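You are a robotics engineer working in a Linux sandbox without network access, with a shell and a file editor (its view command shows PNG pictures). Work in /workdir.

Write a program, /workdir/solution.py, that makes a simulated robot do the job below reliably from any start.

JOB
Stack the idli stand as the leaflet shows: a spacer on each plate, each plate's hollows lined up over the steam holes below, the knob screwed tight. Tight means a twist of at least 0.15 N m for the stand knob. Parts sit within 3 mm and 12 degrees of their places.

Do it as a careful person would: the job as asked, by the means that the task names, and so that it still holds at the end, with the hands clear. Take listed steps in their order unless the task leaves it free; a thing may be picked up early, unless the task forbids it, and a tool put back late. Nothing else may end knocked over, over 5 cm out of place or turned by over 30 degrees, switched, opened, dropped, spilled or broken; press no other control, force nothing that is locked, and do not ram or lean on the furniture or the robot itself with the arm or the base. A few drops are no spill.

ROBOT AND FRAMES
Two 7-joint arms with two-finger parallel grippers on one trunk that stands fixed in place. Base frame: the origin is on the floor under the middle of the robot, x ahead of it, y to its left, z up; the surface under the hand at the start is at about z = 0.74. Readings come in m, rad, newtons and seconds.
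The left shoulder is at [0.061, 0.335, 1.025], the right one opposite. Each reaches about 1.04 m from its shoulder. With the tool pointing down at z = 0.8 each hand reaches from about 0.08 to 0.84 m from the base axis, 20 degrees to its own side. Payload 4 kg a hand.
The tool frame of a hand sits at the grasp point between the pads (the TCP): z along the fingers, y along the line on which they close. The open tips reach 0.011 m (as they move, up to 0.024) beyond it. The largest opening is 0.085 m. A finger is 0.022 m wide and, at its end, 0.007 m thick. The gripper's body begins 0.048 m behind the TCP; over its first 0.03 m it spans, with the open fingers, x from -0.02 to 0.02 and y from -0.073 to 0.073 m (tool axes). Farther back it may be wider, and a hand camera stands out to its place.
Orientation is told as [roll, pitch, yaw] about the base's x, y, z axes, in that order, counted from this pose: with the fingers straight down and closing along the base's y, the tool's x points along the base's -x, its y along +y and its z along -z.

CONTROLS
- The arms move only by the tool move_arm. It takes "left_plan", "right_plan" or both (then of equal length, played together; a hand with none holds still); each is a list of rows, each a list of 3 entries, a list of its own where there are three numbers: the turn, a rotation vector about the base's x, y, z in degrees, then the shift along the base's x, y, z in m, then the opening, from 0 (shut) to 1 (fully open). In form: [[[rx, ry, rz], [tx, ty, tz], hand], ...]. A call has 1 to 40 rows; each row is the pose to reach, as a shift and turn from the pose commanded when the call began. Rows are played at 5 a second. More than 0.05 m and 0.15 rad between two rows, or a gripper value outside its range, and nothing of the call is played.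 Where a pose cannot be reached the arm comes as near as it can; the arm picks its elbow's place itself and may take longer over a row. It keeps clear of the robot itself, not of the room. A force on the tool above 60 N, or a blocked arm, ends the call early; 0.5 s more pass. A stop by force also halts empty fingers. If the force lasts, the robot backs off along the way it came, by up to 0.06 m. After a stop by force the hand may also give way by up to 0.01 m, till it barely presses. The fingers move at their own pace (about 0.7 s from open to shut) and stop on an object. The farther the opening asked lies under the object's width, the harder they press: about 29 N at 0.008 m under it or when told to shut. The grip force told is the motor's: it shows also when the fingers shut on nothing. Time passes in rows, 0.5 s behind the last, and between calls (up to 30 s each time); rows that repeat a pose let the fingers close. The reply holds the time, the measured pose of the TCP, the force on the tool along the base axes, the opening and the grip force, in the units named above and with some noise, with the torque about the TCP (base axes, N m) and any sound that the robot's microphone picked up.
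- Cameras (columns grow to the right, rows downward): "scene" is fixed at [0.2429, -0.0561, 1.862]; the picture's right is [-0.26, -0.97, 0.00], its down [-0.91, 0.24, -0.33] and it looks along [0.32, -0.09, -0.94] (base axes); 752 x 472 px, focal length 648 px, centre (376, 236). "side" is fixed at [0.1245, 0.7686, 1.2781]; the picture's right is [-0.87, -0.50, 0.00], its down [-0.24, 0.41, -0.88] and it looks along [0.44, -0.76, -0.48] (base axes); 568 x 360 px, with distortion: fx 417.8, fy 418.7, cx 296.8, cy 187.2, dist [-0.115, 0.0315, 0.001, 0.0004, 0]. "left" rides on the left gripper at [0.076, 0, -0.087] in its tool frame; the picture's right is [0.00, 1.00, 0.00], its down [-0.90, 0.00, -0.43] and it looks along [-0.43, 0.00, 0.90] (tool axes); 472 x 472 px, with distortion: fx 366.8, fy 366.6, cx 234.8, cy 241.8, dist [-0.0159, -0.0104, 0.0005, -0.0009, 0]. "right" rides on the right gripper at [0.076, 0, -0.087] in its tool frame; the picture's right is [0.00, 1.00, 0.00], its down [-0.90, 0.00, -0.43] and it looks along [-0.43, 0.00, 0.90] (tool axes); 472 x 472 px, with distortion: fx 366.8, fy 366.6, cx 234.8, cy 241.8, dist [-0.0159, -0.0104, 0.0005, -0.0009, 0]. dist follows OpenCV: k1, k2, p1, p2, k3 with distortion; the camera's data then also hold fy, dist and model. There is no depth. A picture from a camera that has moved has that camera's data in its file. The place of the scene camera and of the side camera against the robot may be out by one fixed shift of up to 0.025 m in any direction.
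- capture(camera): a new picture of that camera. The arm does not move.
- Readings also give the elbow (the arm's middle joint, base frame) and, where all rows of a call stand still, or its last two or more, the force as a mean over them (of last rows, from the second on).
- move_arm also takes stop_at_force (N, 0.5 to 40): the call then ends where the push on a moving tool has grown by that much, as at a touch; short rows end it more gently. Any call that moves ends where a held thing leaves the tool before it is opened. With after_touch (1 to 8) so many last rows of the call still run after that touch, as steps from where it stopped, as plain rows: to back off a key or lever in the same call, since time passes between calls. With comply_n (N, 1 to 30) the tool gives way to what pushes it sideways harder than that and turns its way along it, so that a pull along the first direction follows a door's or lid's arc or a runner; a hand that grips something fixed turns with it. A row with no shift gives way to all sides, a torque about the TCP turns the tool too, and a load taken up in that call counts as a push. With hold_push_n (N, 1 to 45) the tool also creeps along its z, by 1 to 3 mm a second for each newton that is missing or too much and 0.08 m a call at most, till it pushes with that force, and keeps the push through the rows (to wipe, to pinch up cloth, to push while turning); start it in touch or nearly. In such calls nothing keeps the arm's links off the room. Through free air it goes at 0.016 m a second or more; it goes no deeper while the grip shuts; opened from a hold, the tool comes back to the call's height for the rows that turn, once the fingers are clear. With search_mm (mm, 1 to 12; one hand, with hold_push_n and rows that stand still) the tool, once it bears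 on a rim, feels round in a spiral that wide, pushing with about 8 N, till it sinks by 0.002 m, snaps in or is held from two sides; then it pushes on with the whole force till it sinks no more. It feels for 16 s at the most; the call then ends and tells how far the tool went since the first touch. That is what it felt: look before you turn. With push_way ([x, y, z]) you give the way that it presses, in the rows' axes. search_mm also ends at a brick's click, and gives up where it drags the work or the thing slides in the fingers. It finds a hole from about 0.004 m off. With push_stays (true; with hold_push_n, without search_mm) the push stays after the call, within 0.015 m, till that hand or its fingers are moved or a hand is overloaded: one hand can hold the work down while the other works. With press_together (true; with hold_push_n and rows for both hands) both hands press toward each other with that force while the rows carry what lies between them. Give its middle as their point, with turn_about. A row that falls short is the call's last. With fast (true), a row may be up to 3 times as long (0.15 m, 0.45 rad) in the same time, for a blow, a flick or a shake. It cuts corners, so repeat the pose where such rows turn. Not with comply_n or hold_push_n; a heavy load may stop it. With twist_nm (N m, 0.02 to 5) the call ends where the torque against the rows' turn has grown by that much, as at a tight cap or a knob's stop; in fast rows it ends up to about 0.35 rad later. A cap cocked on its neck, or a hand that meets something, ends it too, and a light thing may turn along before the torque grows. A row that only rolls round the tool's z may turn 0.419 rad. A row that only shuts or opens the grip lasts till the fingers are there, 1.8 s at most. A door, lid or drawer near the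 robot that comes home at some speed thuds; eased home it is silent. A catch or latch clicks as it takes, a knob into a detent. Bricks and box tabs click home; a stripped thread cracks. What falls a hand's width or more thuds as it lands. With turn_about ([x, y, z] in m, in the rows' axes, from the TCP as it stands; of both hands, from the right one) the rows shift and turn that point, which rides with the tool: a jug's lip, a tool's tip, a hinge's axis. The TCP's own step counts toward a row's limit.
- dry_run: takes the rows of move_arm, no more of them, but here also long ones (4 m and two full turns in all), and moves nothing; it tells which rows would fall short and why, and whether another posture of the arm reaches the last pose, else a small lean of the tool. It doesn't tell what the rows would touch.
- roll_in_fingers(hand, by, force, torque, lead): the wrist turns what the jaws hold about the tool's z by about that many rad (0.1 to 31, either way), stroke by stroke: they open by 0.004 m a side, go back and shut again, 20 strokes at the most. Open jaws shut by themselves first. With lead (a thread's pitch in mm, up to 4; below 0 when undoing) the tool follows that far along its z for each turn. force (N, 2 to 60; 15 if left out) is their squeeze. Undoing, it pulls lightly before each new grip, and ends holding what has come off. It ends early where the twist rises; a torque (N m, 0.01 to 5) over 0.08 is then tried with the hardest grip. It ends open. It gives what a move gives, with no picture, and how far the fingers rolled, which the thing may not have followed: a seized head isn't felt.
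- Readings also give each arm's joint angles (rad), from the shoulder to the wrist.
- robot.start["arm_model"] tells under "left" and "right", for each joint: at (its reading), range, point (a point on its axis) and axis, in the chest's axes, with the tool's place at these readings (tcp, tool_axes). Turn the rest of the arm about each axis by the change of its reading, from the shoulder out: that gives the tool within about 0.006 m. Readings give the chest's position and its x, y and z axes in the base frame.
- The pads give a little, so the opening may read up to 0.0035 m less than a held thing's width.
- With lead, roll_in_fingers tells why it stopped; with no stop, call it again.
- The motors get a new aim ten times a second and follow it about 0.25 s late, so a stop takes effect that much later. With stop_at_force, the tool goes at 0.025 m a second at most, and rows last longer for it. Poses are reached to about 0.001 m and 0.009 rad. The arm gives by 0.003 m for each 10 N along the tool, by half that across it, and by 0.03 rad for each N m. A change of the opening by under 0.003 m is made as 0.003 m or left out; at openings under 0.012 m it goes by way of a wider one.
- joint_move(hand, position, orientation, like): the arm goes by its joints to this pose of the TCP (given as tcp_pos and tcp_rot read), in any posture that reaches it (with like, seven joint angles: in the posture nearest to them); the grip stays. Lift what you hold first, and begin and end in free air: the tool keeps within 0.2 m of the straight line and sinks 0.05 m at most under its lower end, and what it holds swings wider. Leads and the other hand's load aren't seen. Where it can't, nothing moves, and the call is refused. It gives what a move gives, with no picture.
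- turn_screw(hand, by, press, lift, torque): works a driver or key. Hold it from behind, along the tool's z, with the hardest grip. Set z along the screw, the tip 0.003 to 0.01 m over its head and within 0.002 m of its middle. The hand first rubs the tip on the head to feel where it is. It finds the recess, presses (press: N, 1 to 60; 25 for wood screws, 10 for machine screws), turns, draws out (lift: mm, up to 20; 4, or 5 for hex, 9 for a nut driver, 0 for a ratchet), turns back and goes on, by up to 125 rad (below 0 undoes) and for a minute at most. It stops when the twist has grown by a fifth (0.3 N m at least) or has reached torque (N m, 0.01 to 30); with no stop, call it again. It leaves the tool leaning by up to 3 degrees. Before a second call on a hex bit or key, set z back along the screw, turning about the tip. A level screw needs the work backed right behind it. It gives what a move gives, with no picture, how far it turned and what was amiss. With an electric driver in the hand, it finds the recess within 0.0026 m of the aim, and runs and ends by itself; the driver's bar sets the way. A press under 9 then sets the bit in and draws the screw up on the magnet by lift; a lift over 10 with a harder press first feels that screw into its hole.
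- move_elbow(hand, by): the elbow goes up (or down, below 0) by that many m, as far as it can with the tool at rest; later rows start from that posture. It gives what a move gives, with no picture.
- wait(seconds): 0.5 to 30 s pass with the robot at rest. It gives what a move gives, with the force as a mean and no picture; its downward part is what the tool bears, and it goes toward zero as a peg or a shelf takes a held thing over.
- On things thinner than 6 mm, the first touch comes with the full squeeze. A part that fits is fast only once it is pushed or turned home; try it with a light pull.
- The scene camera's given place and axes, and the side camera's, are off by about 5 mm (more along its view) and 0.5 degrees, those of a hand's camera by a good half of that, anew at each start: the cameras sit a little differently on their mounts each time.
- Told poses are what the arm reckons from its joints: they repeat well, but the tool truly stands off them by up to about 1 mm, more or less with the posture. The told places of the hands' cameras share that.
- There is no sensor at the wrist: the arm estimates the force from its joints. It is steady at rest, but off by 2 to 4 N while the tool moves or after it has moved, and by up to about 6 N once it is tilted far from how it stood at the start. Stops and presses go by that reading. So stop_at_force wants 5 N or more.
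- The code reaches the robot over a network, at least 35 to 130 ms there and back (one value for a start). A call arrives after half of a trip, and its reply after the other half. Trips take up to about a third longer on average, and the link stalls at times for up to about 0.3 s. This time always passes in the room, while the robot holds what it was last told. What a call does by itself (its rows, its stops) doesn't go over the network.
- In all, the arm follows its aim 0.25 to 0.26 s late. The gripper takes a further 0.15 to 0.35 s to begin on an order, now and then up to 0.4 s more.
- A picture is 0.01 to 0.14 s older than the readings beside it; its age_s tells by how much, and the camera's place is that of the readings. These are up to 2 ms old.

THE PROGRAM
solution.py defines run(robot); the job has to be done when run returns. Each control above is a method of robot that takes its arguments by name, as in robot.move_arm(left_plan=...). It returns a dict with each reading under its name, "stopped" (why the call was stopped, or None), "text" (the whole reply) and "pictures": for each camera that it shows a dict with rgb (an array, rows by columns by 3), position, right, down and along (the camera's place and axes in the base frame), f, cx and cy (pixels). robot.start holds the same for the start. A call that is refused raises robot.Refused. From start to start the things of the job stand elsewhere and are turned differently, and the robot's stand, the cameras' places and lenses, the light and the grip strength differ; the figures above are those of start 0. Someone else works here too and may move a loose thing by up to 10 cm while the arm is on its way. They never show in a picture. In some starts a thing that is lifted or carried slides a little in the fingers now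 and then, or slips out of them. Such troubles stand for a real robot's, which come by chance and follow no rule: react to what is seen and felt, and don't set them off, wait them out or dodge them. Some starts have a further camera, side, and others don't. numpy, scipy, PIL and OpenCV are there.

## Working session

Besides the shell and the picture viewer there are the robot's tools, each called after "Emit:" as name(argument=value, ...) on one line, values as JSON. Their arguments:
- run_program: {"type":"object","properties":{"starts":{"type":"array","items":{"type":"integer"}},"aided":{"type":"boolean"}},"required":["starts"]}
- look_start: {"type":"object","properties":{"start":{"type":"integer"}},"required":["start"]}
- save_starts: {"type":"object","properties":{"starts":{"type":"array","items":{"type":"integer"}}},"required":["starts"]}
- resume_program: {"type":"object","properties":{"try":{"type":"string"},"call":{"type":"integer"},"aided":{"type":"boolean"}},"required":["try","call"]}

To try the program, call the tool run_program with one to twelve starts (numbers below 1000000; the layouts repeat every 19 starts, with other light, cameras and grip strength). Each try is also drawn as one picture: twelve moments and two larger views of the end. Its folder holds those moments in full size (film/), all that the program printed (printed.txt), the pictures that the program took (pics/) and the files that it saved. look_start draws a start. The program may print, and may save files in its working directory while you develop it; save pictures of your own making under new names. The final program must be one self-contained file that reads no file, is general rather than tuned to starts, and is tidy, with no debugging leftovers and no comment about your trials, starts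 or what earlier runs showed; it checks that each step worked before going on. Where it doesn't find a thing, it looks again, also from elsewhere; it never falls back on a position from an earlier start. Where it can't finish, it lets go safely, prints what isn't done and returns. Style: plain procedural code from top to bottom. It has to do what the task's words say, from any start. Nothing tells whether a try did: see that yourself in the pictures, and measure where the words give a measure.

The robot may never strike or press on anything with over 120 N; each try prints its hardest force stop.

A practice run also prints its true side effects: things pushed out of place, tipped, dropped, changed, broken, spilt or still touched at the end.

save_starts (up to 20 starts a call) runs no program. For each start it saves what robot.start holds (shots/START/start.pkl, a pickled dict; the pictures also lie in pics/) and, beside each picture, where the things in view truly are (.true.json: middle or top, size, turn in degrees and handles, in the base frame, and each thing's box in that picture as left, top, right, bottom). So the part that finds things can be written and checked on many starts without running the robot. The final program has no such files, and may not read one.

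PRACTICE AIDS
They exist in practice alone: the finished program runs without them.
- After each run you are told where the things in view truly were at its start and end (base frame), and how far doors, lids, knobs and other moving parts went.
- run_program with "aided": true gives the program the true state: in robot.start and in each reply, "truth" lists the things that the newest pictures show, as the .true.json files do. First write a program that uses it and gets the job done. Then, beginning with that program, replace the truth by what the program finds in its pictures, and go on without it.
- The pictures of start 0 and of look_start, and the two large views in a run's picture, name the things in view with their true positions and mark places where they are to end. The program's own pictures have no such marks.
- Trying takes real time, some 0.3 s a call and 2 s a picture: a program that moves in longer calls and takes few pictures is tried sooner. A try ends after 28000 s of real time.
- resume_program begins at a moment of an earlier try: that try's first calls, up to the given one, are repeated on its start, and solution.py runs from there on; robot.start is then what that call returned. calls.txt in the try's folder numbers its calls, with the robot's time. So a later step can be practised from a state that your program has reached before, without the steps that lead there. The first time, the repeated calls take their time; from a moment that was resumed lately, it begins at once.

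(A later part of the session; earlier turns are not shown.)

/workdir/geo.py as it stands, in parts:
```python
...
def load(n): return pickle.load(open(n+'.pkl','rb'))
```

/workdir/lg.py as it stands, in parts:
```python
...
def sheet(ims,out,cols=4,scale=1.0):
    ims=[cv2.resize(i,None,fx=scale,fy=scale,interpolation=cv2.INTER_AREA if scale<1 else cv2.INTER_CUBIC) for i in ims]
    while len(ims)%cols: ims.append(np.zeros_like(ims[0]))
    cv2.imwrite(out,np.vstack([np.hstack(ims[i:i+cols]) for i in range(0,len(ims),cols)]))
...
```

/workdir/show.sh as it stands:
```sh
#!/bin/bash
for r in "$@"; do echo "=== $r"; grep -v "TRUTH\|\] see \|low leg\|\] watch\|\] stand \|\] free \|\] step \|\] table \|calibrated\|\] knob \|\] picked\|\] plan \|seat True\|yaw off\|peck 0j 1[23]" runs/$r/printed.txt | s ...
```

Emit:
run_program(starts=[2,9,11,14,15,17], aided=true)

```text
start 2: the program ran to its end; ended at 1208 s after 623 calls; force stops 0; side effects: none; picture: runs/024_start2/film.png
truly, at the start (base frame, m): idli stand base middle [0.663, -0.085, 0.824], turned 91.0 degrees; idli plate middle [0.712, 0.129, 0.754], turned 91.0 degrees; plate spacer middle [0.509, -0.002, 0.748], turned -18.0 degrees; idli plate middle [0.719, -0.316, 0.754], turned 57.0 degrees; plate spacer middle [0.467, -0.298, 0.748], turned 177.0 degrees; idli plate middle [0.547, 0.255, 0.754], turned 123.0 degrees; plate spacer middle [0.547, -0.187, 0.748], turned 156.0 degrees; idli plate middle [0.551, -0.438, 0.754], turned 93.0 degrees; plate spacer middle [0.511, 0.069, 0.748], turned 75.0 degrees; stand knob middle [0.488, -0.11, 0.755], turned 132.0 degrees
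truly, at the end (base frame, m): idli stand base middle [0.662, -0.087, 0.824], turned 84.0 degrees; idli plate middle [0.662, -0.087, 0.77], turned 86.0 degrees; plate spacer middle [0.663, -0.086, 0.824], turned 4.0 degrees; idli plate middle [0.663, -0.087, 0.802], turned 42.0 degrees; plate spacer middle [0.662, -0.086, 0.888], turned 139.0 degrees; idli plate middle [0.663, -0.086, 0.866], turned 131.0 degrees; plate spacer middle [0.662, -0.086, 0.792], turned 108.0 degrees; idli plate middle [0.663, -0.087, 0.834], turned 87.0 degrees; plate spacer middle [0.663, -0.087, 0.856], turned 129.0 degrees; stand knob middle [0.662, -0.087, 0.911], turned 102.0 degrees
0.663, -0.087, 0.856], 137.0, 0), ('knob', [0.662, -0.086, 0.919], 159.0, 0)]
[769] stock 8 (0.662-0.0861j) []
[799] stock 8 (0.662-0.0861j) []
[837] stock 8 (0.6621-0.0861j) []
[837] table (-0.6849999999999997, 0.6200000000000014) 0.8900000000000007 ['knob']
[867] stand (0.6623-0.086j) 49.0 6 (0.3+0j)
[873] probe True 0.0316
[911] stock 9 (0.6619-0.0863j) []
[911] table (-0.6849999999999997, 0.5800000000000014) 0.8850000000000007 []
[923] strokes ('right', array([  0.6619,  -0.0863,   0.9122, -45.    ,   0.    ]), 270) 1.4056185022769911
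[933] stand (0.6619-0.0863j) 49.1 12 (-0.1-0.3j)
[958] idle [0.27 0.18 0.19 0.27 0.19 0.25 0.34 0.19 0.2  0.39 0.19 0.16 0.26 0.38] 0.24714285714285714
[980] free 270 [1.0, 0.0, 3.8] -0.03
[1004] free 540 [1.5, -0.1, 1.7] 0.01
[1027] free 810 [1.9, -1.3, 2.5] 0.09
[1049] free 1080 [1.4, 1.0, 3.2] -0.08
[1073] free 1350 [-0.4, 0.1, 3.4] 0.08
[1097] free 1620 [-1.4, -0.9, 5.5] 0.05
[1119] free 1890 [0.5, -0.5, 2.2] 0.06
[1124] knob 1890 ([0.662, -0.086, 0.912], 69.0) ([0.662, -0.086], 90.0) rel 339.0 [92.0, 49.0, 93.0, 138.0]
[1142] step 1905 [-1.3, -1.1, 14.8] 0.17 0.9059 0.0
[1144] step 1920 [1.2, 1.6, 14.1] 0.07 0.9058 0.0
[1145] step 1935 [-1.3, -0.3, 14.4] -0.16 0.9056 None
[1147] step 1950 [-1.7, 0.6, 15.4] 0.01 0.9056 None
[1148] step 1965 [0.1, -0.2, 15.3] 0.06 0.9055 None
[1150] step 1980 [-0.5, -0.2, 15.4] 0.01 0.9055 None
[1151] step 1995 [-1.8, -0.4, 15.3] -0.12 0.9054 None
[1153] step 2010 [-0.9, 0.0, 13.9] 0.03 0.9053 None
[1154] step 2025 [-1.2, -1.1, 14.5] 0.06 0.9053 None
[1156] step 2040 [-2.4, -0.1, 15.1] -0.09 0.9052 None
[1157] step 2055 [0.0, -1.7, 14.9] 0.17 0.9052 None
[1158] step 2070 [0.0, -0.8, 15.3] -0.01 0.9051 0.3
[1160] step 2085 [0.0, -0.9, 15.0] -0.03 0.9052 None
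[1161] step 2100 [2.0, -0.2, 13.8] 0.16 0.9051 0.1
[1163] step 2115 [0.0, -1.8, 12.8] 0.18 0.905 0.2
[1165] step 2130 [0.7, -0.5, 13.2] 0.02 0.905 0.4
[1166] step 2145 [-0.3, -1.7, 14.5] -0.04 0.9049 None
[1168] step 2160 [0.5, 0.0, 14.6] 0.0 0.9049 None
[1172] knob 2160 ([0.662, -0.086, 0.911], 159.0) ([0.662, -0.086], 90.0) rel 69.0 [92.0, 48.0, 93.0, 137.0]
[1190] step 2175 [-1.0, -1.4, 14.0] 0.28 0.9048 0.0
[1192] step 2190 [-0.3, -1.2, 14.2] 0.12 0.9047 0.2
[1193] step 2205 [-0.8, -0.6, 15.1] 0.27 0.9046 0.4
[1195] step 2220 [1.5, 0.9, 13.3] 0.26 0.9043 5.7
[1201] knob 2220 ([0.662, -0.087, 0.911], 102.0) ([0.662, -0.087], 84.0) rel 18.0 [86.0, 42.0, 87.0, 131.0]
Done: the stand is stacked and the knob tightened with 0.22 N m.

start 9: the program ran to its end; ended at 1685 s after 893 calls; force stops 0; side effects: none; picture: runs/024_start9/film.png
truly, at the start (base frame, m): idli stand base middle [0.66, 0.05, 0.824], turned 90.0 degrees; idli plate middle [0.658, 0.253, 0.754], turned 89.0 degrees; plate spacer middle [0.533, 0.361, 0.748], turned -115.0 degrees; idli plate middle [0.7, -0.15, 0.754], turned 65.0 degrees; plate spacer middle [0.49, -0.18, 0.748], turned -12.0 degrees; idli plate middle [0.679, 0.515, 0.754], turned -84.0 degrees; plate spacer middle [0.45, 0.127, 0.748], turned -51.0 degrees; idli plate middle [0.565, -0.337, 0.754], turned 85.0 degrees; plate spacer middle [0.56, 0.001, 0.748], turned -27.0 degrees; stand knob middle [0.484, 0.005, 0.755], turned -150.0 degrees
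truly, at the end (base frame, m): idli stand base middle [0.664, 0.054, 0.824], turned 90.0 degrees; idli plate middle [0.664, 0.053, 0.77], turned 89.0 degrees; plate spacer middle [0.664, 0.054, 0.856], turned -84.0 degrees; idli plate middle [0.664, 0.054, 0.802], turned 45.0 degrees; plate spacer middle [0.664, 0.054, 0.888], turned -72.0 degrees; idli plate middle [0.664, 0.054, 0.866], turned -135.0 degrees; plate spacer middle [0.664, 0.054, 0.824], turned -70.0 degrees; idli plate middle [0.664, 0.054, 0.834], turned 90.0 degrees; stand knob middle [0.498, -0.141, 0.756], turned -135.0 degrees
64+0.0544j) [('knob', (0.504-0.139j))]
[1391] table (-0.6849999999999997, 0.6800000000000015) 0.8500000000000006 []
[1402] yaw off -0.2
[1402] plan knob 0.84 ('right', array([   0.5037,   -0.1393,    0.7483, -225.    ,   25.    ]), array([   0.6664,    0.0544,    0.9113, -285.    ,   25.    ]))
[1405] stand (0.6652+0.0551j) 44.7 12 (1.2+1.1j)
[1409] see knob None
Setback: a knob is no longer where it was.
[1409] TRUTH [('base', [0.664, 0.054, 0.824], 90.0, 0), ('plate', [0.664, 0.053, 0.77], 89.0, 0), ('spacer', [0.664, 0.054, 0.856], -84.0, 0), ('plate', [0.664, 0.054, 0.802], 45.0, 0), ('spacer', [0.664, 0.054, 0.888], -72.0, 0), ('plate', [0.664, 0.054, 0.866], -135.0, 0), ('spacer', [0.664, 0.054, 0.824], -70.0, 0), ('plate', [0.664, 0.054, 0.834], 90.0, 0), ('knob', [0.502, -0.141, 0.756], -79.0, 180)]
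[1441] stock 8 (0.6661+0.0547j) [('knob', (0.504-0.139j))]
[1441] table (-0.6799999999999997, 0.6850000000000014) 0.8500000000000006 []
[1452] yaw off -0.2
[1452] plan knob 0.84 ('right', array([   0.5041,   -0.1394,    0.7483, -225.    ,   25.    ]), array([   0.6661,    0.0547,    0.9113, -285.    ,   25.    ]))
[1455] stand (0.6657+0.0565j) 44.8 11 (1.7+2.5j)
[1459] see knob None
Setback: a knob is no longer where it was.
[1459] TRUTH [('base', [0.664, 0.054, 0.824], 90.0, 0), ('plate', [0.664, 0.053, 0.77], 89.0, 0), ('spacer', [0.664, 0.054, 0.856], -84.0, 0), ('plate', [0.664, 0.054, 0.802], 45.0, 0), ('spacer', [0.664, 0.054, 0.888], -72.0, 0), ('plate', [0.664, 0.054, 0.866], -135.0, 0), ('spacer', [0.664, 0.054, 0.824], -70.0, 0), ('plate', [0.664, 0.054, 0.834], 90.0, 0), ('knob', [0.502, -0.141, 0.756], -79.0, 180)]
[1492] stock 8 (0.6659+0.0546j) [('knob', (0.504-0.14j))]
[1519] stock 8 (0.6659+0.0546j) [('knob', (0.504-0.14j))]
[1555] stock 8 (0.6664+0.0544j) [('knob', (0.504-0.14j))]
[1555] table (-0.6849999999999997, 0.6850000000000014) 0.8650000000000007 ['knob']
[1582] stray knob 0 [ 0.503  -0.14    0.7478  0.0121 -0.0099 -0.9999] 0.609 [([0.502, -0.141, 0.756], 180)]
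[1634] stray knob 0 [ 0.5029 -0.1409  0.7482 -0.0009 -0.0114 -0.9999] 0.635 [([0.502, -0.141, 0.756], 180)]
[1634] righting 9.05 ('right', array([   0.5046,   -0.1428,    0.7413, -229.316 ,   40.    ]), array([   0.5   ,   -0.14  ,    0.7483, -229.316 ,  -55.    ]))
[1646] down [-0.1058  0.316   0.1011]
[1647] gripped 0.0317 ((2.8-0.5j), 14.4, 'tilt', 180, 'yaw', 150)
[1656] low leg [-0.048, -0.12, -0.18] [0.    0.    0.012 0.    0.   ]
Not done: knob, tightening the knob

start 11: the program ran to its end; ended at 1357 s after 721 calls; force stops 0; side effects: none; picture: runs/024_start11/film.png
truly, at the start (base frame, m): idli stand base middle [0.603, 0.06, 0.824], turned 93.0 degrees; idli plate middle [0.661, 0.28, 0.754], turned 110.0 degrees; plate spacer middle [0.454, -0.118, 0.748], turned 18.0 degrees; idli plate middle [0.65, -0.15, 0.754], turned 65.0 degrees; plate spacer middle [0.403, 0.074, 0.748], turned 3.0 degrees; idli plate middle [0.545, 0.449, 0.754], turned 119.0 degrees; plate spacer middle [0.5, 0.119, 0.748], turned -151.0 degrees; idli plate middle [0.567, -0.37, 0.754], turned 117.0 degrees; plate spacer middle [0.474, 0.051, 0.748], turned -97.0 degrees; stand knob middle [0.721, 0.068, 0.755], turned -112.0 degrees
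truly, at the end (base frame, m): idli stand base middle [0.606, 0.02, 0.824], turned 92.0 degrees; idli plate middle [0.607, 0.02, 0.77], turned 77.0 degrees; plate spacer middle [0.606, 0.02, 0.856], turned -15.0 degrees; idli plate middle [0.607, 0.021, 0.802], turned 121.0 degrees; plate spacer middle [0.607, 0.021, 0.824], turned -28.0 degrees; idli plate middle [0.606, 0.02, 0.834], turned 77.0 degrees; plate spacer middle [0.607, 0.02, 0.792], turned -124.0 degrees; idli plate middle [0.606, 0.02, 0.866], turned 122.0 degrees; plate spacer middle [0.589, 0.143, 0.749], turned 80.0 degrees; stand knob middle [0.5, -0.06, 0.755], turned -52.0 degrees
[1001] yaw off -1.3
[1001] plan spacer inf None
[1001] plan spacer inf None
[1003] stand (0.6016+0.0588j) 33.6 11 (-2.4-0.2j)
Setback: the stand had to make way for a spacer.
[1018] TRUTH [('base', [0.606, 0.02, 0.824], 92.0, 0), ('plate', [0.607, 0.02, 0.77], 77.0, 0), ('spacer', [0.606, 0.02, 0.856], -15.0, 0), ('plate', [0.607, 0.021, 0.802], 121.0, 0), ('spacer', [0.607, 0.021, 0.824], -28.0, 0), ('plate', [0.606, 0.02, 0.834], 77.0, 0), ('spacer', [0.607, 0.02, 0.792], -124.0, 0), ('plate', [0.606, 0.02, 0.866], 122.0, 0), ('spacer', [0.589, 0.143, 0.749], 80.0, 90), ('knob', [0.5, -0.06, 0.755], -52.0, 0)]
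[1050] stock 7 (0.6053+0.022j) [('knob', (0.5-0.06j))]
[1078] stock 7 (0.6053+0.022j) [('knob', (0.5-0.06j))]
[1115] stock 7 (0.6052+0.0207j) [('knob', (0.5-0.06j))]
[1115] table (-0.6899999999999997, 0.6800000000000015) 0.8250000000000006 ['spacer']
[1142] stray spacer 0 [ 0.8339 -0.0015  0.7518  0.8878  0.0065  0.4602] 0.462 []
[1170] stray spacer 0 [ 0.831  -0.0218  0.7524  0.8552 -0.0761  0.5127] 0.561 []
[1170] righting inf None
Setback: a spacer is out of reach.
[1170] TRUTH [('base', [0.606, 0.02, 0.824], 92.0, 0), ('plate', [0.607, 0.02, 0.77], 77.0, 0), ('spacer', [0.606, 0.02, 0.856], -15.0, 0), ('plate', [0.607, 0.021, 0.802], 121.0, 0), ('spacer', [0.607, 0.021, 0.824], -28.0, 0), ('plate', [0.606, 0.02, 0.834], 77.0, 0), ('spacer', [0.607, 0.02, 0.792], -124.0, 0), ('plate', [0.606, 0.02, 0.866], 122.0, 0), ('spacer', [0.589, 0.143, 0.749], 80.0, 90), ('knob', [0.5, -0.06, 0.755], -52.0, 0)]
[1208] stock 7 (0.6052+0.022j) [('knob', (0.5-0.06j))]
[1236] stock 7 (0.6052+0.022j) [('knob', (0.5-0.06j))]
[1274] stock 7 (0.6047+0.0209j) [('knob', (0.5-0.06j))]
[1274] table (-0.6899999999999997, 0.6750000000000016) 0.8250000000000006 ['spacer']
[1301] stray spacer 0 [ 0.8441  0.1564  0.7538  0.8848 -0.0306  0.4651] 0.475 []
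[1332] stray spacer 0 [ 0.8422  0.1574  0.753  -0.7612  0.0232 -0.6481] 0.608 []
[1332] righting inf None
Setback: a spacer is out of reach.
[1332] TRUTH [('base', [0.606, 0.02, 0.824], 92.0, 0), ('plate', [0.607, 0.02, 0.77], 77.0, 0), ('spacer', [0.606, 0.02, 0.856], -15.0, 0), ('plate', [0.607, 0.021, 0.802], 121.0, 0), ('spacer', [0.607, 0.021, 0.824], -28.0, 0), ('plate', [0.606, 0.02, 0.834], 77.0, 0), ('spacer', [0.607, 0.02, 0.792], -124.0, 0), ('plate', [0.606, 0.02, 0.866], 122.0, 0), ('spacer', [0.589, 0.143, 0.749], 80.0, 90), ('knob', [0.5, -0.06, 0.755], -52.0, 0)]
Not done: spacer, knob, tightening the knob

start 14: the program ran to its end; ended at 1912 s after 957 calls; force stops 0; side effects: none; picture: runs/024_start14/film.png
truly, at the start (base frame, m): idli stand base middle [0.56, -0.1, 0.824], turned 90.0 degrees; idli plate middle [0.616, 0.093, 0.754], turned 101.0 degrees; plate spacer middle [0.383, -0.06, 0.748], turned -160.0 degrees; idli plate middle [0.605, -0.306, 0.754], turned 63.0 degrees; plate spacer middle [0.394, 0.0, 0.748], turned -62.0 degrees; idli plate middle [0.465, 0.348, 0.754], turned 157.0 degrees; plate spacer middle [0.438, 0.058, 0.748], turned 165.0 degrees; idli plate middle [0.485, -0.513, 0.754], turned 109.0 degrees; plate spacer middle [0.369, -0.187, 0.748], turned -134.0 degrees; stand knob middle [0.446, 0.002, 0.755], turned -50.0 degrees
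truly, at the end (base frame, m): idli stand base middle [0.563, -0.1, 0.824], turned 90.0 degrees; idli plate middle [0.563, -0.1, 0.802], turned 47.0 degrees; plate spacer middle [0.563, -0.099, 0.856], turned 158.0 degrees; idli plate middle [0.563, -0.1, 0.77], turned 91.0 degrees; plate spacer middle [0.563, -0.1, 0.888], turned -88.0 degrees; idli plate middle [0.563, -0.1, 0.866], turned 140.0 degrees; plate spacer middle [0.563, -0.1, 0.824], turned -77.0 degrees; idli plate middle [0.563, -0.1, 0.834], turned 92.0 degrees; stand knob middle [0.451, -0.023, 0.754], turned -24.0 degrees
000016) 0.7600000000000006 ['knob']
[1444] stray knob 0 [ 0.7727 -0.3384  0.7521  0.2026 -0.9498 -0.2384] 0.344 []
[1493] stray knob 0.126 [ 0.6024 -0.0626  0.8616 -0.6527  0.1617 -0.7402] 0.233 []
[1546] stray knob 0 [ 0.7676 -0.317   0.7507 -0.0124 -0.9703 -0.2415] 0.201 []
[1546] yaw off -3.2
Setback: no knob is to be seen.
[1546] TRUTH [('base', [0.563, -0.1, 0.824], 90.0, 0), ('plate', [0.563, -0.1, 0.802], 47.0, 0), ('spacer', [0.563, -0.099, 0.856], 158.0, 0), ('plate', [0.563, -0.1, 0.77], 91.0, 0), ('spacer', [0.563, -0.1, 0.888], -88.0, 0), ('plate', [0.563, -0.1, 0.866], 140.0, 0), ('spacer', [0.563, -0.1, 0.824], -77.0, 0), ('plate', [0.563, -0.1, 0.834], 92.0, 0), ('knob', [0.451, -0.023, 0.754], -24.0, 66)]
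[1584] stock 8 (0.5642-0.0999j) []
[1613] stock 8 (0.5642-0.0999j) [('knob', (0.45-0.03j))]
[1613] table (-0.6849999999999997, 0.6150000000000015) 0.7600000000000006 []
[1632] yaw off -3.2
[1632] plan knob 0.98 ('right', array([  0.4498,  -0.0301,   0.749 , -15.    ,  25.    ]), array([  0.5642,  -0.0999,   0.912 , -15.    ,  25.    ]))
[1643] stand (0.564-0.0999j) 50.1 12 (1+0.1j)
[1647] see knob None
Setback: a knob is no longer where it was.
[1647] TRUTH [('base', [0.563, -0.1, 0.824], 90.0, 0), ('plate', [0.563, -0.1, 0.802], 47.0, 0), ('spacer', [0.563, -0.099, 0.856], 158.0, 0), ('plate', [0.563, -0.1, 0.77], 91.0, 0), ('spacer', [0.563, -0.1, 0.888], -88.0, 0), ('plate', [0.563, -0.1, 0.866], 140.0, 0), ('spacer', [0.563, -0.1, 0.824], -77.0, 0), ('plate', [0.563, -0.1, 0.834], 92.0, 0), ('knob', [0.451, -0.023, 0.754], -24.0, 66)]
[1691] stock 8 (0.5641-0.0999j) []
[1720] stock 8 (0.5641-0.0999j) []
[1757] stock 8 (0.5641-0.0999j) []
[1757] table (-0.6849999999999997, 0.6350000000000016) 0.7600000000000006 ['knob']
[1784] stray knob 0 [ 0.7752 -0.337   0.7536  0.0815 -0.9557 -0.2828] 0.349 []
[1833] stray knob 0.126 [ 0.6022 -0.0621  0.8621 -0.6517  0.0951 -0.7525] 0.247 []
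[1886] stray knob 0 [ 0.7699 -0.3133  0.7484 -0.0541 -0.9888 -0.1394] 0.23 []
[1886] yaw off -3.2
Setback: no knob is to be seen.
[1886] TRUTH [('base', [0.563, -0.1, 0.824], 90.0, 0), ('plate', [0.563, -0.1, 0.802], 47.0, 0), ('spacer', [0.563, -0.099, 0.856], 158.0, 0), ('plate', [0.563, -0.1, 0.77], 91.0, 0), ('spacer', [0.563, -0.1, 0.888], -88.0, 0), ('plate', [0.563, -0.1, 0.866], 140.0, 0), ('spacer', [0.563, -0.1, 0.824], -77.0, 0), ('plate', [0.563, -0.1, 0.834], 92.0, 0), ('knob', [0.451, -0.023, 0.754], -24.0, 66)]
Not done: knob, tightening the knob

start 15: the program ran to its end; ended at 1419 s after 702 calls; force stops 0; side effects: none; picture: runs/024_start15/film.png
truly, at the start (base frame, m): idli stand base middle [0.534, 0.007, 0.824], turned 95.0 degrees; idli plate middle [0.57, 0.216, 0.754], turned 93.0 degrees; plate spacer middle [0.4, 0.118, 0.748], turned 109.0 degrees; idli plate middle [0.55, -0.2, 0.754], turned 65.0 degrees; plate spacer middle [0.358, -0.176, 0.748], turned -131.0 degrees; idli plate middle [0.394, 0.372, 0.754], turned 125.0 degrees; plate spacer middle [0.371, 0.051, 0.748], turned 72.0 degrees; idli plate middle [0.482, -0.417, 0.754], turned 85.0 degrees; plate spacer middle [0.426, -0.031, 0.748], turned 137.0 degrees; stand knob middle [0.366, -0.015, 0.755], turned 95.0 degrees; idli stand leaflet middle [0.835, -0.03, 0.873], turned -83.0 degrees
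truly, at the end (base frame, m): idli stand base middle [0.535, 0.01, 0.824], turned 82.0 degrees; idli plate middle [0.535, 0.01, 0.802], turned 99.0 degrees; plate spacer middle [0.536, 0.01, 0.824], turned 95.0 degrees; idli plate middle [0.535, 0.01, 0.77], turned 52.0 degrees; plate spacer middle [0.536, 0.01, 0.888], turned -142.0 degrees; idli plate middle [0.536, 0.01, 0.834], turned 143.0 degrees; plate spacer middle [0.535, 0.011, 0.856], turned 94.0 degrees; idli plate middle [0.536, 0.01, 0.866], turned 95.0 degrees; plate spacer middle [0.535, 0.011, 0.792], turned 92.0 degrees; stand knob middle [0.535, 0.01, 0.911], turned -117.0 degrees; idli stand leaflet middle [0.835, -0.03, 0.873], turned -83.0 degrees
  ]), array([   0.535 ,    0.0077,    0.9117, -225.    ,    0.    ]))
[1111] stand (0.5344+0.0087j) 18.7 10 (-0.6+0.7j)
[1116] see knob ((-1.7+0.2j), 0.0)
[1117] see knob ((-1.8+0.2j), 0.0)
[1122] picked knob -0.0004 0.0315 42.0 ((-0.8-0.1j), 6.9, 'tilt', 1, 'yaw', 166)
[1122] low leg [0.044, -0.022, -0.082] [ -0.024  -0.162  -0.16  -19.231   0.   ]
[1124] watch (-0.1-0.1j) True
[1132] peck 0j 4.5 ((-1.1+0.7j), 6.8, 'tilt', 0, 'yaw', 166)
[1138] strokes ('right', array([  0.5344,   0.0087,   0.9117, -30.    ,   0.    ]), 270) 0.9548714558598735
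[1148] stand (0.5343+0.01j) 18.7 11 (-0.7+2j)
[1173] idle [0.15 0.22 0.13 0.11 0.24 0.25 0.17 0.15 0.06 0.06 0.13 0.15 0.09 0.26] 0.155
[1195] free 270 [-2.6, -3.8, 4.1] 0.1
[1218] free 540 [0.8, -1.7, 3.0] -0.08
[1240] free 810 [0.5, -1.0, 3.6] -0.01
[1264] free 1080 [-1.4, -0.3, 3.6] 0.01
[1288] free 1350 [-0.4, -1.6, 3.1] 0.12
[1310] free 1620 [-0.1, 0.3, 3.2] 0.13
[1332] free 1890 [-1.5, -0.9, 3.1] 0.08
[1337] knob 1890 ([0.535, 0.009, 0.912], -149.0) ([0.535, 0.009], 94.0) rel 117.0 [64.0, 111.0, 156.0, 109.0]
[1355] step 1905 [-3.2, -3.9, 15.6] -0.01 0.905 None
[1356] step 1920 [-2.8, -3.2, 17.1] 0.02 0.905 None
[1358] step 1935 [-3.5, -4.3, 15.7] 0.02 0.9051 None
[1359] step 1950 [-3.2, -3.3, 14.4] -0.01 0.905 None
[1360] step 1965 [-3.0, -3.5, 14.3] 0.05 0.9049 None
[1362] step 1980 [-2.3, -3.5, 14.3] 0.08 0.9049 0.0
[1364] step 1995 [-4.8, -3.3, 15.2] 0.14 0.9048 0.0
[1365] step 2010 [-2.7, -3.1, 13.8] 0.08 0.9047 0.1
[1367] step 2025 [-1.7, -2.7, 15.4] 0.12 0.9046 0.1
[1368] step 2040 [-2.7, -0.9, 15.3] 0.02 0.9044 0.1
[1370] step 2055 [-2.6, -3.1, 15.0] 0.02 0.9044 None
[1371] step 2070 [-3.9, -3.1, 15.2] 0.05 0.9043 None
[1373] step 2085 [-1.9, -2.6, 14.4] 0.05 0.9042 None
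[1374] step 2100 [-0.8, -1.5, 15.0] 0.11 0.9041 0.1
[1376] step 2115 [-3.5, -2.7, 15.2] 0.14 0.9041 0.1
[1377] step 2130 [-2.1, -1.3, 14.7] 0.06 0.904 0.3
[1379] step 2145 [-2.2, -1.4, 12.6] 0.02 0.904 None
[1380] step 2160 [-3.0, -1.2, 13.2] 0.1 0.904 0.9
[1384] knob 2160 ([0.535, 0.009, 0.911], -59.0) ([0.535, 0.009], 94.0) rel 207.0 [64.0, 111.0, 156.0, 108.0]
[1401] step 2175 [-4.0, -3.7, 14.2] 0.11 0.9044 0.1
[1403] step 2190 [-3.4, -3.2, 13.4] 0.22 0.9044 0.4
[1404] step 2205 [-2.3, -3.2, 13.7] 0.36 0.9043 2.2
[1406] step 2220 [1.0, -3.7, 11.2] 0.38 0.9042 12.2
[1411] knob 2220 ([0.535, 0.01, 0.911], -117.0) ([0.535, 0.01], 82.0) rel 161.0 [52.0, 99.0, 143.0, 95.0]
Done: the stand is stacked and the knob tightened with 0.32 N m.

start 17: the program ran to its end; ended at 2035 s after 902 calls; force stops 0; side effects: none; picture: runs/024_start17/film.png
truly, at the start (base frame, m): idli stand base middle [0.544, 0.038, 0.824], turned 104.0 degrees; idli plate middle [0.547, 0.233, 0.754], turned 96.0 degrees; plate spacer middle [0.674, -0.008, 0.748], turned 162.0 degrees; idli plate middle [0.68, -0.246, 0.754], turned 3.0 degrees; plate spacer middle [0.41, 0.033, 0.748], turned 126.0 degrees; idli plate middle [0.531, 0.503, 0.754], turned 10.0 degrees; plate spacer middle [0.44, 0.361, 0.748], turned 146.0 degrees; idli plate middle [0.445, -0.309, 0.754], turned 18.0 degrees; plate spacer middle [0.465, -0.132, 0.748], turned 124.0 degrees; stand knob middle [0.365, 0.162, 0.755], turned -145.0 degrees; idli stand leaflet middle [0.826, 0.148, 0.873], turned -88.0 degrees
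truly, at the end (base frame, m): idli stand base middle [0.545, 0.038, 0.824], turned 104.0 degrees; idli plate middle [0.546, 0.038, 0.77], turned 96.0 degrees; plate spacer middle [0.546, 0.038, 0.824], turned -165.0 degrees; idli plate middle [0.546, 0.038, 0.802], turned 50.0 degrees; plate spacer middle [0.434, 0.054, 0.749], turned 123.0 degrees; idli plate middle [0.531, 0.503, 0.754], turned 10.0 degrees; plate spacer middle [0.44, 0.361, 0.748], turned 146.0 degrees; idli plate middle [0.546, 0.038, 0.834], turned 5.0 degrees; plate spacer middle [0.546, 0.038, 0.792], turned 95.0 degrees; stand knob middle [0.365, 0.162, 0.755], turned -145.0 degrees
ob', (0.367+0.162j))]
[1529] stock 5 (0.5459+0.0365j) [('plate', (0.531+0.502j)), ('spacer', (0.44+0.361j)), ('knob', (0.367+0.161j))]
[1567] stock 5 (0.5458+0.0374j) [('plate', (0.531+0.502j)), ('spacer', (0.44+0.361j)), ('knob', (0.367+0.161j))]
[1567] table (-0.6799999999999997, 0.6800000000000015) 0.7250000000000005 ['spacer']
[1596] stray spacer 0 [ 0.7307  0.3358  0.7497  0.9615 -0.0164  0.2744] 0.514 []
[1652] stray spacer 0 [ 0.7311  0.3387  0.7489 -0.9025 -0.     -0.4307] 0.406 []
[1692] stray spacer 0.094 [ 0.5857  0.1058  0.8349 -0.3991 -0.7896 -0.466 ] 0.341 []
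[1736] stray spacer 0.014 [ 0.4698  0.5191  0.7455 -0.3018  0.8834  0.3585] 0.333 []
[1736] righting inf None
Setback: a spacer is out of reach.
[1736] TRUTH [('base', [0.545, 0.038, 0.824], 104.0, 0), ('plate', [0.546, 0.038, 0.77], 96.0, 0), ('spacer', [0.546, 0.038, 0.824], -165.0, 0), ('plate', [0.546, 0.038, 0.802], 50.0, 0), ('spacer', [0.434, 0.054, 0.749], 123.0, 90), ('plate', [0.531, 0.503, 0.754], 10.0, 0), ('spacer', [0.44, 0.361, 0.748], 146.0, 0), ('plate', [0.546, 0.038, 0.834], 5.0, 0), ('spacer', [0.546, 0.038, 0.792], 95.0, 0), ('knob', [0.365, 0.162, 0.755], -145.0, 0)]
[1772] stock 5 (0.5459+0.0372j) [('plate', (0.531+0.502j)), ('spacer', (0.44+0.362j)), ('knob', (0.367+0.162j))]
[1801] stock 5 (0.5459+0.0372j) [('plate', (0.531+0.502j)), ('spacer', (0.44+0.361j)), ('knob', (0.367+0.161j))]
[1840] stock 5 (0.5459+0.0372j) [('plate', (0.531+0.502j)), ('spacer', (0.44+0.361j)), ('knob', (0.367+0.161j))]
[1840] table (-0.6799999999999997, 0.6750000000000016) 0.7250000000000005 ['spacer']
[1869] stray spacer 0 [ 0.7321  0.3351  0.7464  0.961  -0.009   0.2764] 0.516 []
[1925] stray spacer 0 [ 0.7305  0.3389  0.75    0.901  -0.0004  0.4338] 0.4 []
[1966] stray spacer 0.094 [ 0.4763  0.0792  0.8285 -0.845   0.4895  0.2153] 0.339 []
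[2011] stray spacer 0.014 [ 0.4643  0.5333  0.751  -0.3147  0.891   0.3272] 0.326 []
[2011] righting inf None
Setback: a spacer is out of reach.
[2011] TRUTH [('base', [0.545, 0.038, 0.824], 104.0, 0), ('plate', [0.546, 0.038, 0.77], 96.0, 0), ('spacer', [0.546, 0.038, 0.824], -165.0, 0), ('plate', [0.546, 0.038, 0.802], 50.0, 0), ('spacer', [0.434, 0.054, 0.749], 123.0, 90), ('plate', [0.531, 0.503, 0.754], 10.0, 0), ('spacer', [0.44, 0.361, 0.748], 146.0, 0), ('plate', [0.546, 0.038, 0.834], 5.0, 0), ('spacer', [0.546, 0.038, 0.792], 95.0, 0), ('knob', [0.365, 0.162, 0.755], -145.0, 0)]
Not done: spacer, plate, spacer, knob, tightening the knob
```

```bash
cd /workdir && N=60 W=190 ./show.sh 024_start9 024_start11; N=40 W=190 ./show.sh 024_start14
```

```text
=== 024_start9
[51] stock 0 (0.6557+0.0513j)
[112] stock 0 (0.6617+0.0508j)
[165] DROP PLAN [5, 8]
[310] peck 0j 7.9 ((2+0.5j), 7.6, 'tilt', 28, 'yaw', 219)
[317] move fell short right [ 0.663 0.056 0.897 -285. 25. ] [0.0001 0.0002 0.0075] []
[317] peck (2.6+0j) 5.5 
[319] move fell short right [ 0.663 0.056 0.914 -285. 25. ] [-0.0002 -0.0002 -0.0077] []
Setback: the right hand was stopped on its way.
[362] stock 3 (0.663+0.0522j)
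[492] DROPPED spacer 8 13 [ 0.6635 0.0548 0.9394 -284.8364 25.2102]
Setback: forced drop.
[526] stock 5 (0.6642+0.0537j)
[555] stock 5 (0.6642+0.0537j)
[592] stock 5 (0.6642+0.0537j)
[636] probe False 0.0079
[642] stray spacer 0 [ 0.7537 0.4751 0.7492 0.7839 -0.4961 0.3734] 0.524 []
[697] stray spacer 0 [ 0.7626 0.4954 0.7445 -0.6959 0.7035 0.1443] 0.307 []
[740] stray spacer 0.094 [0.6522 0.031 0.8408 0.0133 0.0074 0.9999] 0.536 [([0.651, 0.03, 0.843], 0), ([0.663, 0.053, 0.824], 0)]
[740] righting 1.15 ('right', ([ 0.6501, 0.0274, 0.836 , -301.0211, 10. ]), ([ 0.5 , -0.17 , 0.7423, -271.0211, 10.755 ]))
[752] down [0.3972 0.3657 0.2282]
[753] gripped 0.0172 ((2.2+0.7j), 6.6, 'tilt', 1, 'yaw', 254)
[798] stock 5 (0.6647+0.0534j)
Setback: a spacer is no longer where it was.
[853] stock 5 (0.6649+0.0536j)
[990] DROPPED knob 1 13 [ 0.4896 0.0082 0.9164 -255.9591 25.3248]
Setback: forced drop.
[1022] stock 8 (0.6658+0.0548j)
Setback: a knob is no longer where it was.
[1088] stock 8 (0.666+0.0548j)
Setback: a knob is no longer where it was.
[1154] stock 8 (0.6664+0.0542j)
[1181] stock 8 (0.6664+0.0542j)
[1217] stock 8 (0.6659+0.0551j)
[1245] stray knob 0 [ 0.5388 0.0392 0.7484 -0.0036 -0.0271 -0.9996] 0.59 [([0.538, 0.038, 0.756], 180)]
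[1313] stray knob 0 [ 0.5397 0.0392 0.7469 0.0059 0. -1. ] 0.628 [([0.538, 0.038, 0.756], 180)]
[1313] righting 11.9 ('right', ([ 0.5333, 0.0374, 0.7413, 15.4669, 20. ]), ([ 0.5 , -0.135 , 0.7483, -74.5331, 45. ]))
[1333] down [0.3351 0.3129 0.3297]
[1335] gripped 0.0317 ((4.6-0.1j), 14.2, 'tilt', 180, 'yaw', 357)
[1391] stock 8 (0.6664+0.0544j)
Setback: a knob is no longer where it was.
[1441] stock 8 (0.6661+0.0547j)
Setback: a knob is no longer where it was.
[1492] stock 8 (0.6659+0.0546j)
[1519] stock 8 (0.6659+0.0546j)
[1555] stock 8 (0.6664+0.0544j)
[1582] stray knob 0 [ 0.503 -0.14 0.7478 0.0121 -0.0099 -0.9999] 0.609 [([0.502, -0.141, 0.756], 180)]
[1634] stray knob 0 [ 0.5029 -0.1409 0.7482 -0.0009 -0.0114 -0.9999] 0.635 [([0.502, -0.141, 0.756], 180)]
[1634] righting 9.05 ('right', ([ 0.5046, -0.1428, 0.7413, -229.316 , 40. ]), ([ 0.5 , -0.14 , 0.7483, -229.316 , -55. ]))
[1646] down [-0.1058 0.316 0.1011]
[1647] gripped 0.0317 ((2.8-0.5j), 14.4, 'tilt', 180, 'yaw', 150)
Not done: knob, tightening the knob
=== 024_start11
[51] stock 0 (0.6001+0.0666j)
[112] stock 0 (0.6021+0.0606j)
Setback: a plate is no longer where it was.
[219] stock 0 (0.6021+0.0611j)
[248] DROP PLAN [7, 8]
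Setback: a spacer is no longer where it was.
[547] stock 7 (0.6017+0.0604j)
Setback: a spacer is no longer where it was.
[615] stock 7 (0.6018+0.06j)
[644] stock 7 (0.6018+0.06j)
[681] stock 7 (0.6018+0.06j)
[709] stray spacer 0 [ 0.4745 0.0504 0.7488 -0.0375 -0.0358 -0.9987] 0.605 [([0.474, 0.051, 0.748], 0)]
[771] stray spacer 0 [ 0.474 0.0519 0.7476 -0.0097 -0.0216 -0.9997] 0.674 [([0.474, 0.051, 0.748], 0)]
[771] righting 1.03 ('left', ([ 0.4689, 0.0457, 0.7423, 50.6857, 20. ]), ([ 0.5 , 0.29 , 0.7433, 110.6857, 21.3102]))
[789] down [-0.2489 0.0116 -0.2864]
[791] gripped 0.0171 ((7.4-0.7j), 5.9, 'tilt', 0, 'yaw', 214)
[844] stock 7 (0.6018+0.0605j)
[878] DROPPED spacer 6 13 [ 0.5779 0.1157 0.9404 246.7835 -0. ]
Setback: forced drop.
[910] stock 7 (0.6018+0.0603j)
[938] stock 7 (0.6018+0.0603j)
[974] stock 7 (0.6018+0.0595j)
Setback: the stand had to make way for a spacer.
[1050] stock 7 (0.6053+0.022j)
[1078] stock 7 (0.6053+0.022j)
[1115] stock 7 (0.6052+0.0207j)
[1142] stray spacer 0 [ 0.8339 -0.0015 0.7518 0.8878 0.0065 0.4602] 0.462 []
[1170] stray spacer 0 [ 0.831 -0.0218 0.7524 0.8552 -0.0761 0.5127] 0.561 []
[1170] righting inf None
Setback: a spacer is out of reach.
[1208] stock 7 (0.6052+0.022j)
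[1236] stock 7 (0.6052+0.022j)
[1274] stock 7 (0.6047+0.0209j)
[1301] stray spacer 0 [ 0.8441 0.1564 0.7538 0.8848 -0.0306 0.4651] 0.475 []
[1332] stray spacer 0 [ 0.8422 0.1574 0.753 -0.7612 0.0232 -0.6481] 0.608 []
[1332] righting inf None
Setback: a spacer is out of reach.
Not done: spacer, knob, tightening the knob
=== 024_start14
[52] stock 0 (0.5639-0.0932j)
[112] stock 0 (0.5607-0.0997j)
Setback: the fingers missed the plate.
[174] stock 0 (0.5611-0.0999j)
[204] DROP PLAN [3, 8]
[247] move fell short right [ 0.561 -0.099 0.915 -270. 37. ] [-0.1481 0.034 -0.0372] ['stopped in row 4 (right hand): the held thing left the tool; the commanded pose is now the measured one
Setback: a part slipped out of the right hand.
[282] stock 1 (0.5616-0.0996j)
[397] DROPPED spacer 7 14 [ 0.5254 -0.0517 0.9408 255.1258 36.8985]
Setback: forced drop.
[431] stock 3 (0.5629-0.1005j)
[587] move fell short left [ 0.515 0.118 0.769 274.848 15. ] [-0.002 0.0078 0.0001] ['stopped in row 13 (left hand): the held thing left the tool; the commanded pose is now the measured one'
Setback: a part slipped out of the left hand.
[621] stock 6 (0.5642-0.0994j)
[746] DROPPED knob 0 12 [ 0.4516 -0.0046 0.873 0.1744 15.1262]
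Setback: forced drop.
[788] stock 8 (0.5637-0.0997j)
[817] stock 8 (0.5637-0.0997j)
[855] stock 8 (0.5637-0.0997j)
[882] stray knob 0 [ 0.7748 -0.3372 0.7516 0.1623 -0.9576 -0.2379] 0.344 []
[932] stray knob 0.126 [ 0.602 -0.0624 0.8621 -0.6642 0.1307 -0.736 ] 0.246 []
[984] stray knob 0 [ 0.7695 -0.3132 0.749 -0.053 -0.9892 -0.1366] 0.226 []
Setback: a knob is nowhere to be seen.
[1023] stock 8 (0.5641-0.0998j)
[1052] stock 8 (0.5641-0.0998j)
Setback: a knob is no longer where it was.
[1129] stock 8 (0.5639-0.0999j)
[1158] stock 8 (0.5639-0.0999j)
[1195] stock 8 (0.5639-0.0999j)
[1222] stray knob 0 [ 0.7766 -0.3364 0.7526 0.0532 -0.9562 -0.288 ] 0.383 []
[1272] stray knob 0.126 [ 0.6015 -0.0618 0.8632 -0.6556 0.1175 -0.7459] 0.244 []
[1313] stray knob 0 [ 0.7696 -0.3138 0.7497 -0.0433 -0.9962 -0.0755] 0.228 []
Setback: no knob is to be seen.
[1350] stock 8 (0.5639-0.0997j)
[1380] stock 8 (0.5639-0.0997j)
[1417] stock 8 (0.5639-0.0997j)
[1444] stray knob 0 [ 0.7727 -0.3384 0.7521 0.2026 -0.9498 -0.2384] 0.344 []
[1493] stray knob 0.126 [ 0.6024 -0.0626 0.8616 -0.6527 0.1617 -0.7402] 0.233 []
[1546] stray knob 0 [ 0.7676 -0.317 0.7507 -0.0124 -0.9703 -0.2415] 0.201 []
Setback: no knob is to be seen.
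```

```bash
cd /workdir && N=26 W=190 ./show.sh 024_start17 024_start15 024_start2; ls runs/024_start17 runs/024_start17/pics | head -20
```

```text
=== 024_start17
[51] stock 0 (0.543+0.0384j)
[110] stock 0 (0.5446+0.0367j)
[159] DROP PLAN [5, 8]
[359] DROPPED spacer 0 12 [ 0.4135 0.0343 0.8476 -14.9675 14.8397]
Setback: forced drop.
[400] stock 5 (0.5457+0.0369j)
[429] stock 5 (0.5457+0.0369j)
[468] stock 5 (0.5457+0.0369j)
[498] stray spacer 0 [ 0.7292 0.3364 0.7542 0.9599 -0.0208 0.2795] 0.517 []
[554] stray spacer 0 [0.7307 0.3381 0.7495 0.8971 0.0117 0.4417] 0.401 []
[595] stray spacer 0.094 [ 0.4766 0.0813 0.8266 -0.8414 0.497 0.2123] 0.341 []
[639] stray spacer 0.014 [ 0.4637 0.5334 0.7508 -0.3031 0.8776 0.3715] 0.343 []
[639] righting inf None
Setback: a spacer is out of reach.
[676] stock 5 (0.5456+0.0372j)
[705] stock 5 (0.5456+0.0372j)
[744] stock 5 (0.5456+0.0372j)
[774] stray spacer 0 [ 0.7315 0.3354 0.747 0.9606 -0.0239 0.277 ] 0.521 []
[829] stray spacer 0 [ 0.7307 0.3386 0.7498 -0.898 -0.0022 -0.4399] 0.399 []
[870] stray spacer 0.094 [0.592 0.1018 0.8355 0.4622 0.7766 0.4281] 0.334 []
[914] stray spacer 0.014 [ 0.4639 0.5335 0.7508 -0.3277 0.8851 0.3304] 0.348 []
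[914] righting inf None
Setback: a spacer is out of reach.
[951] stock 5 (0.5457+0.037j)
[981] stock 5 (0.5457+0.037j)
[1020] stock 5 (0.5457+0.037j)
=== 024_start15
[52] stock 0 (0.5311+0.0038j)
[106] stock 0 (0.5332+0.0069j)
[159] DROP PLAN [7, 8]
[462] DROPPED spacer 0 14 [ 0.4029 -0.1298 0.8478 -210.0294 15.0688]
Setback: forced drop.
[495] stock 7 (0.5348+0.0075j)
[568] DROPPED knob 6 12 [ 0.5152 0.0051 0.9397 71.5066 -0.2865]
Setback: forced drop.
[607] stock 8 (0.5349+0.0076j)
[637] stock 8 (0.5349+0.0076j)
[675] stock 8 (0.5349+0.0076j)
[711] probe False 0.0199
[718] stray knob 0 [ 0.1939 0.1587 0.7525 0.894 -0.0012 -0.448 ] 0.278 []
[769] stray knob 0.126 [ 0.4861 -0.0138 0.8705 0.9871 -0.1432 -0.072 ] 0.512 [([0.481, -0.012, 0.871], 92)]
[769] righting 6.04 ('right', ([ 0.4861, -0.0138, 0.8625, -188.2522, 0. ]), ([ 0.5 , -0.245 , 0.7487, -98.2522, -55. ]))
[782] down [ 0.5983 -0.0319 0.107 ]
[784] gripped 0.0315 ((6.7+0.2j), 5.3, 'tilt', 90, 'yaw', 269)
[840] stock 8 (0.535+0.0076j)
[869] stock 8 (0.535+0.0076j)
[907] stock 8 (0.535+0.0076j)
[935] stray knob 0 [ 0.502 -0.2411 0.7432 -0.0677 -0.0551 0.9962] 0.341 [([0.498, -0.241, 0.754], 66)]
[984] stray knob 0.126 [ 0.5608 -0.0533 0.872 -0.317 0.7086 0.6304] 0.231 []
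[1032] stray knob 0 [ 0.4987 -0.2346 0.7567 0.1833 0.8912 0.4149] 0.44 [([0.498, -0.241, 0.754], 66)]
[1032] righting 0.93 ('right', ([ 0.5001, -0.228 , 0.7457, -281.6255, -20. ]), ([ 0.5 , -0.245 , 0.7487, -251.6255, 45. ]))
[1044] down [ 0.0905 -0.4402 -0.5153]
[1046] gripped 0.0319 ((-12.7-0.4j), 8.7, 'tilt', 66, 'yaw', 141)
=== 024_start2
[51] stock 0 (0.6642-0.0836j)
[112] stock 0 (0.6626-0.0856j)
[140] DROP PLAN [1, 8]
[142] move fell short left [ 0.663 -0.085 0.917 285. 37. ] [0.0398 0.1696 0.0129] ['stopped in row 5 (left hand): the held thing left the tool; the commanded pose is now the measured one']
Setback: a part slipped out of the left hand.
[177] stock 0 (0.6626-0.0858j)
[255] DROPPED spacer 13 13 [ 0.6626 -0.0858 0.9152 -284.7826 37.185 ]
Setback: forced drop.
[290] stock 1 (0.6626-0.0859j)
[324] stock 1 (0.6626-0.0859j)
[371] stock 1 (0.6623-0.0856j)
[418] probe True 0.0176
[457] stock 2 (0.6625-0.0856j)
[727] DROPPED knob 12 13 [ 0.662 -0.0859 0.9211 -29.7938 15.1834]
Setback: forced drop.
[769] stock 8 (0.662-0.0861j)
[799] stock 8 (0.662-0.0861j)
[837] stock 8 (0.6621-0.0861j)
[873] probe True 0.0316
[911] stock 9 (0.6619-0.0863j)
[923] strokes ('right', ([ 0.6619, -0.0863, 0.9122, -45. , 0. ]), 270) 1.4056185022769911
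[958] idle [0.27 0.18 0.19 0.27 0.19 0.25 0.34 0.19 0.2 0.39 0.19 0.16 0.26 0.38] 0.24714285714285714
Done: the stand is stacked and the knob tightened with 0.22 N m.
runs/024_start17:
calls.txt
film
film.png
log.pkl
pics
printed.txt
solution.py

runs/024_start17/pics:
000_left.json
000_left.png
000_right.json
000_right.png
000_scene.json
000_scene.png
000_side.json
000_side.png
013_left.json
013_left.png
```

```bash
cd /workdir && grep -h "move fell short" runs/0*/printed.txt | sed 's/.*\] \[/[/' | sed 's/[-0-9.]\+/N/g' | sort | uniq -c | sort -rn | cut -c1-420 | head; grep -n "see spacer None" -B4 runs/024_start11/printed.txt | cut -c1-200; python - <<'E'
import pickle,cv2,lg
L=pickle.load(open('runs/024_start11/log.pkl','rb'))
ims=[]
for k,e in enumerate(L):
    if e['tag']=='pick_up' and 490<e['reading']['clock']<600:
        print(k,e['reading']['clock']); ims.append(cv2.imdecode(e['pic']['png'],1)[:,:,::-1].copy())
lg.sheet(ims,'v/m.png',len(ims),1.0)
E
```

```text
      6 ['stopped in row N (left hand): the held thing left the tool; the commanded pose is now the measured one']
      5 []
      5 ["stopped in row N (right hand): the force on the tool changed by as much as was asked; the commanded pose now lies on the row's line, as far along as the tool got"]
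      4 ['stopped in row N (right hand): the held thing left the tool; the commanded pose is now the measured one']
      4 ["stopped in row N (left hand): the force on the tool changed by as much as was asked; the commanded pose now lies on the row's line, as far along as the tool got"]
      1 ['right hand out of reach, approached as far as the arm can: row N (row N: joint N, N at its end (N is at the shoulder); short by N m and N rad)']
      1 ['right hand out of reach, approached as far as the arm can: row N (row N: joint N at its end (N is at the shoulder); short by N m and N rad)']
      1 ['left hand out of reach, approached as far as the arm can: row N (row N: joint N, N at its end (N is at the shoulder); short by N m and N rad)']
      1 ['left hand out of reach, approached as far as the arm can: row N (row N: joint N at its end (N is at the shoulder); short by N m and N rad)']
      1 ['heard: thud', 'stopped in row N (left hand): the held thing left the tool; the commanded pose is now the measured one']
96-[491] yaw off -0.7
97-[491] plan spacer 0.83 ('right', array([ 0.4733,  0.0506,  0.7433,  0.    , 31.    ]), array([ 0.6029,  0.0586,  0.8833,  0.    , 31.    ]))
98-[501] stand (0.6022+0.0591j) 32.9 11 (-1.8+0.1j)
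99-[504] see spacer ((-2-0.3j), 0.0)
100:[506] see spacer None
--
105-[559] yaw off -1.3
106-[559] plan spacer 0.87 ('right', array([ 0.473 ,  0.0508,  0.7433,  0.    , 37.    ]), array([ 0.6017,  0.0604,  0.8833,  0.    , 37.    ]))
107-[568] stand (0.603+0.059j) 32.9 10 (-1-0j)
108-[572] see spacer ((-2.1-0.1j), 0.0)
109:[574] see spacer None
73 504.3
74 505.8
85 572.0
86 573.5
```

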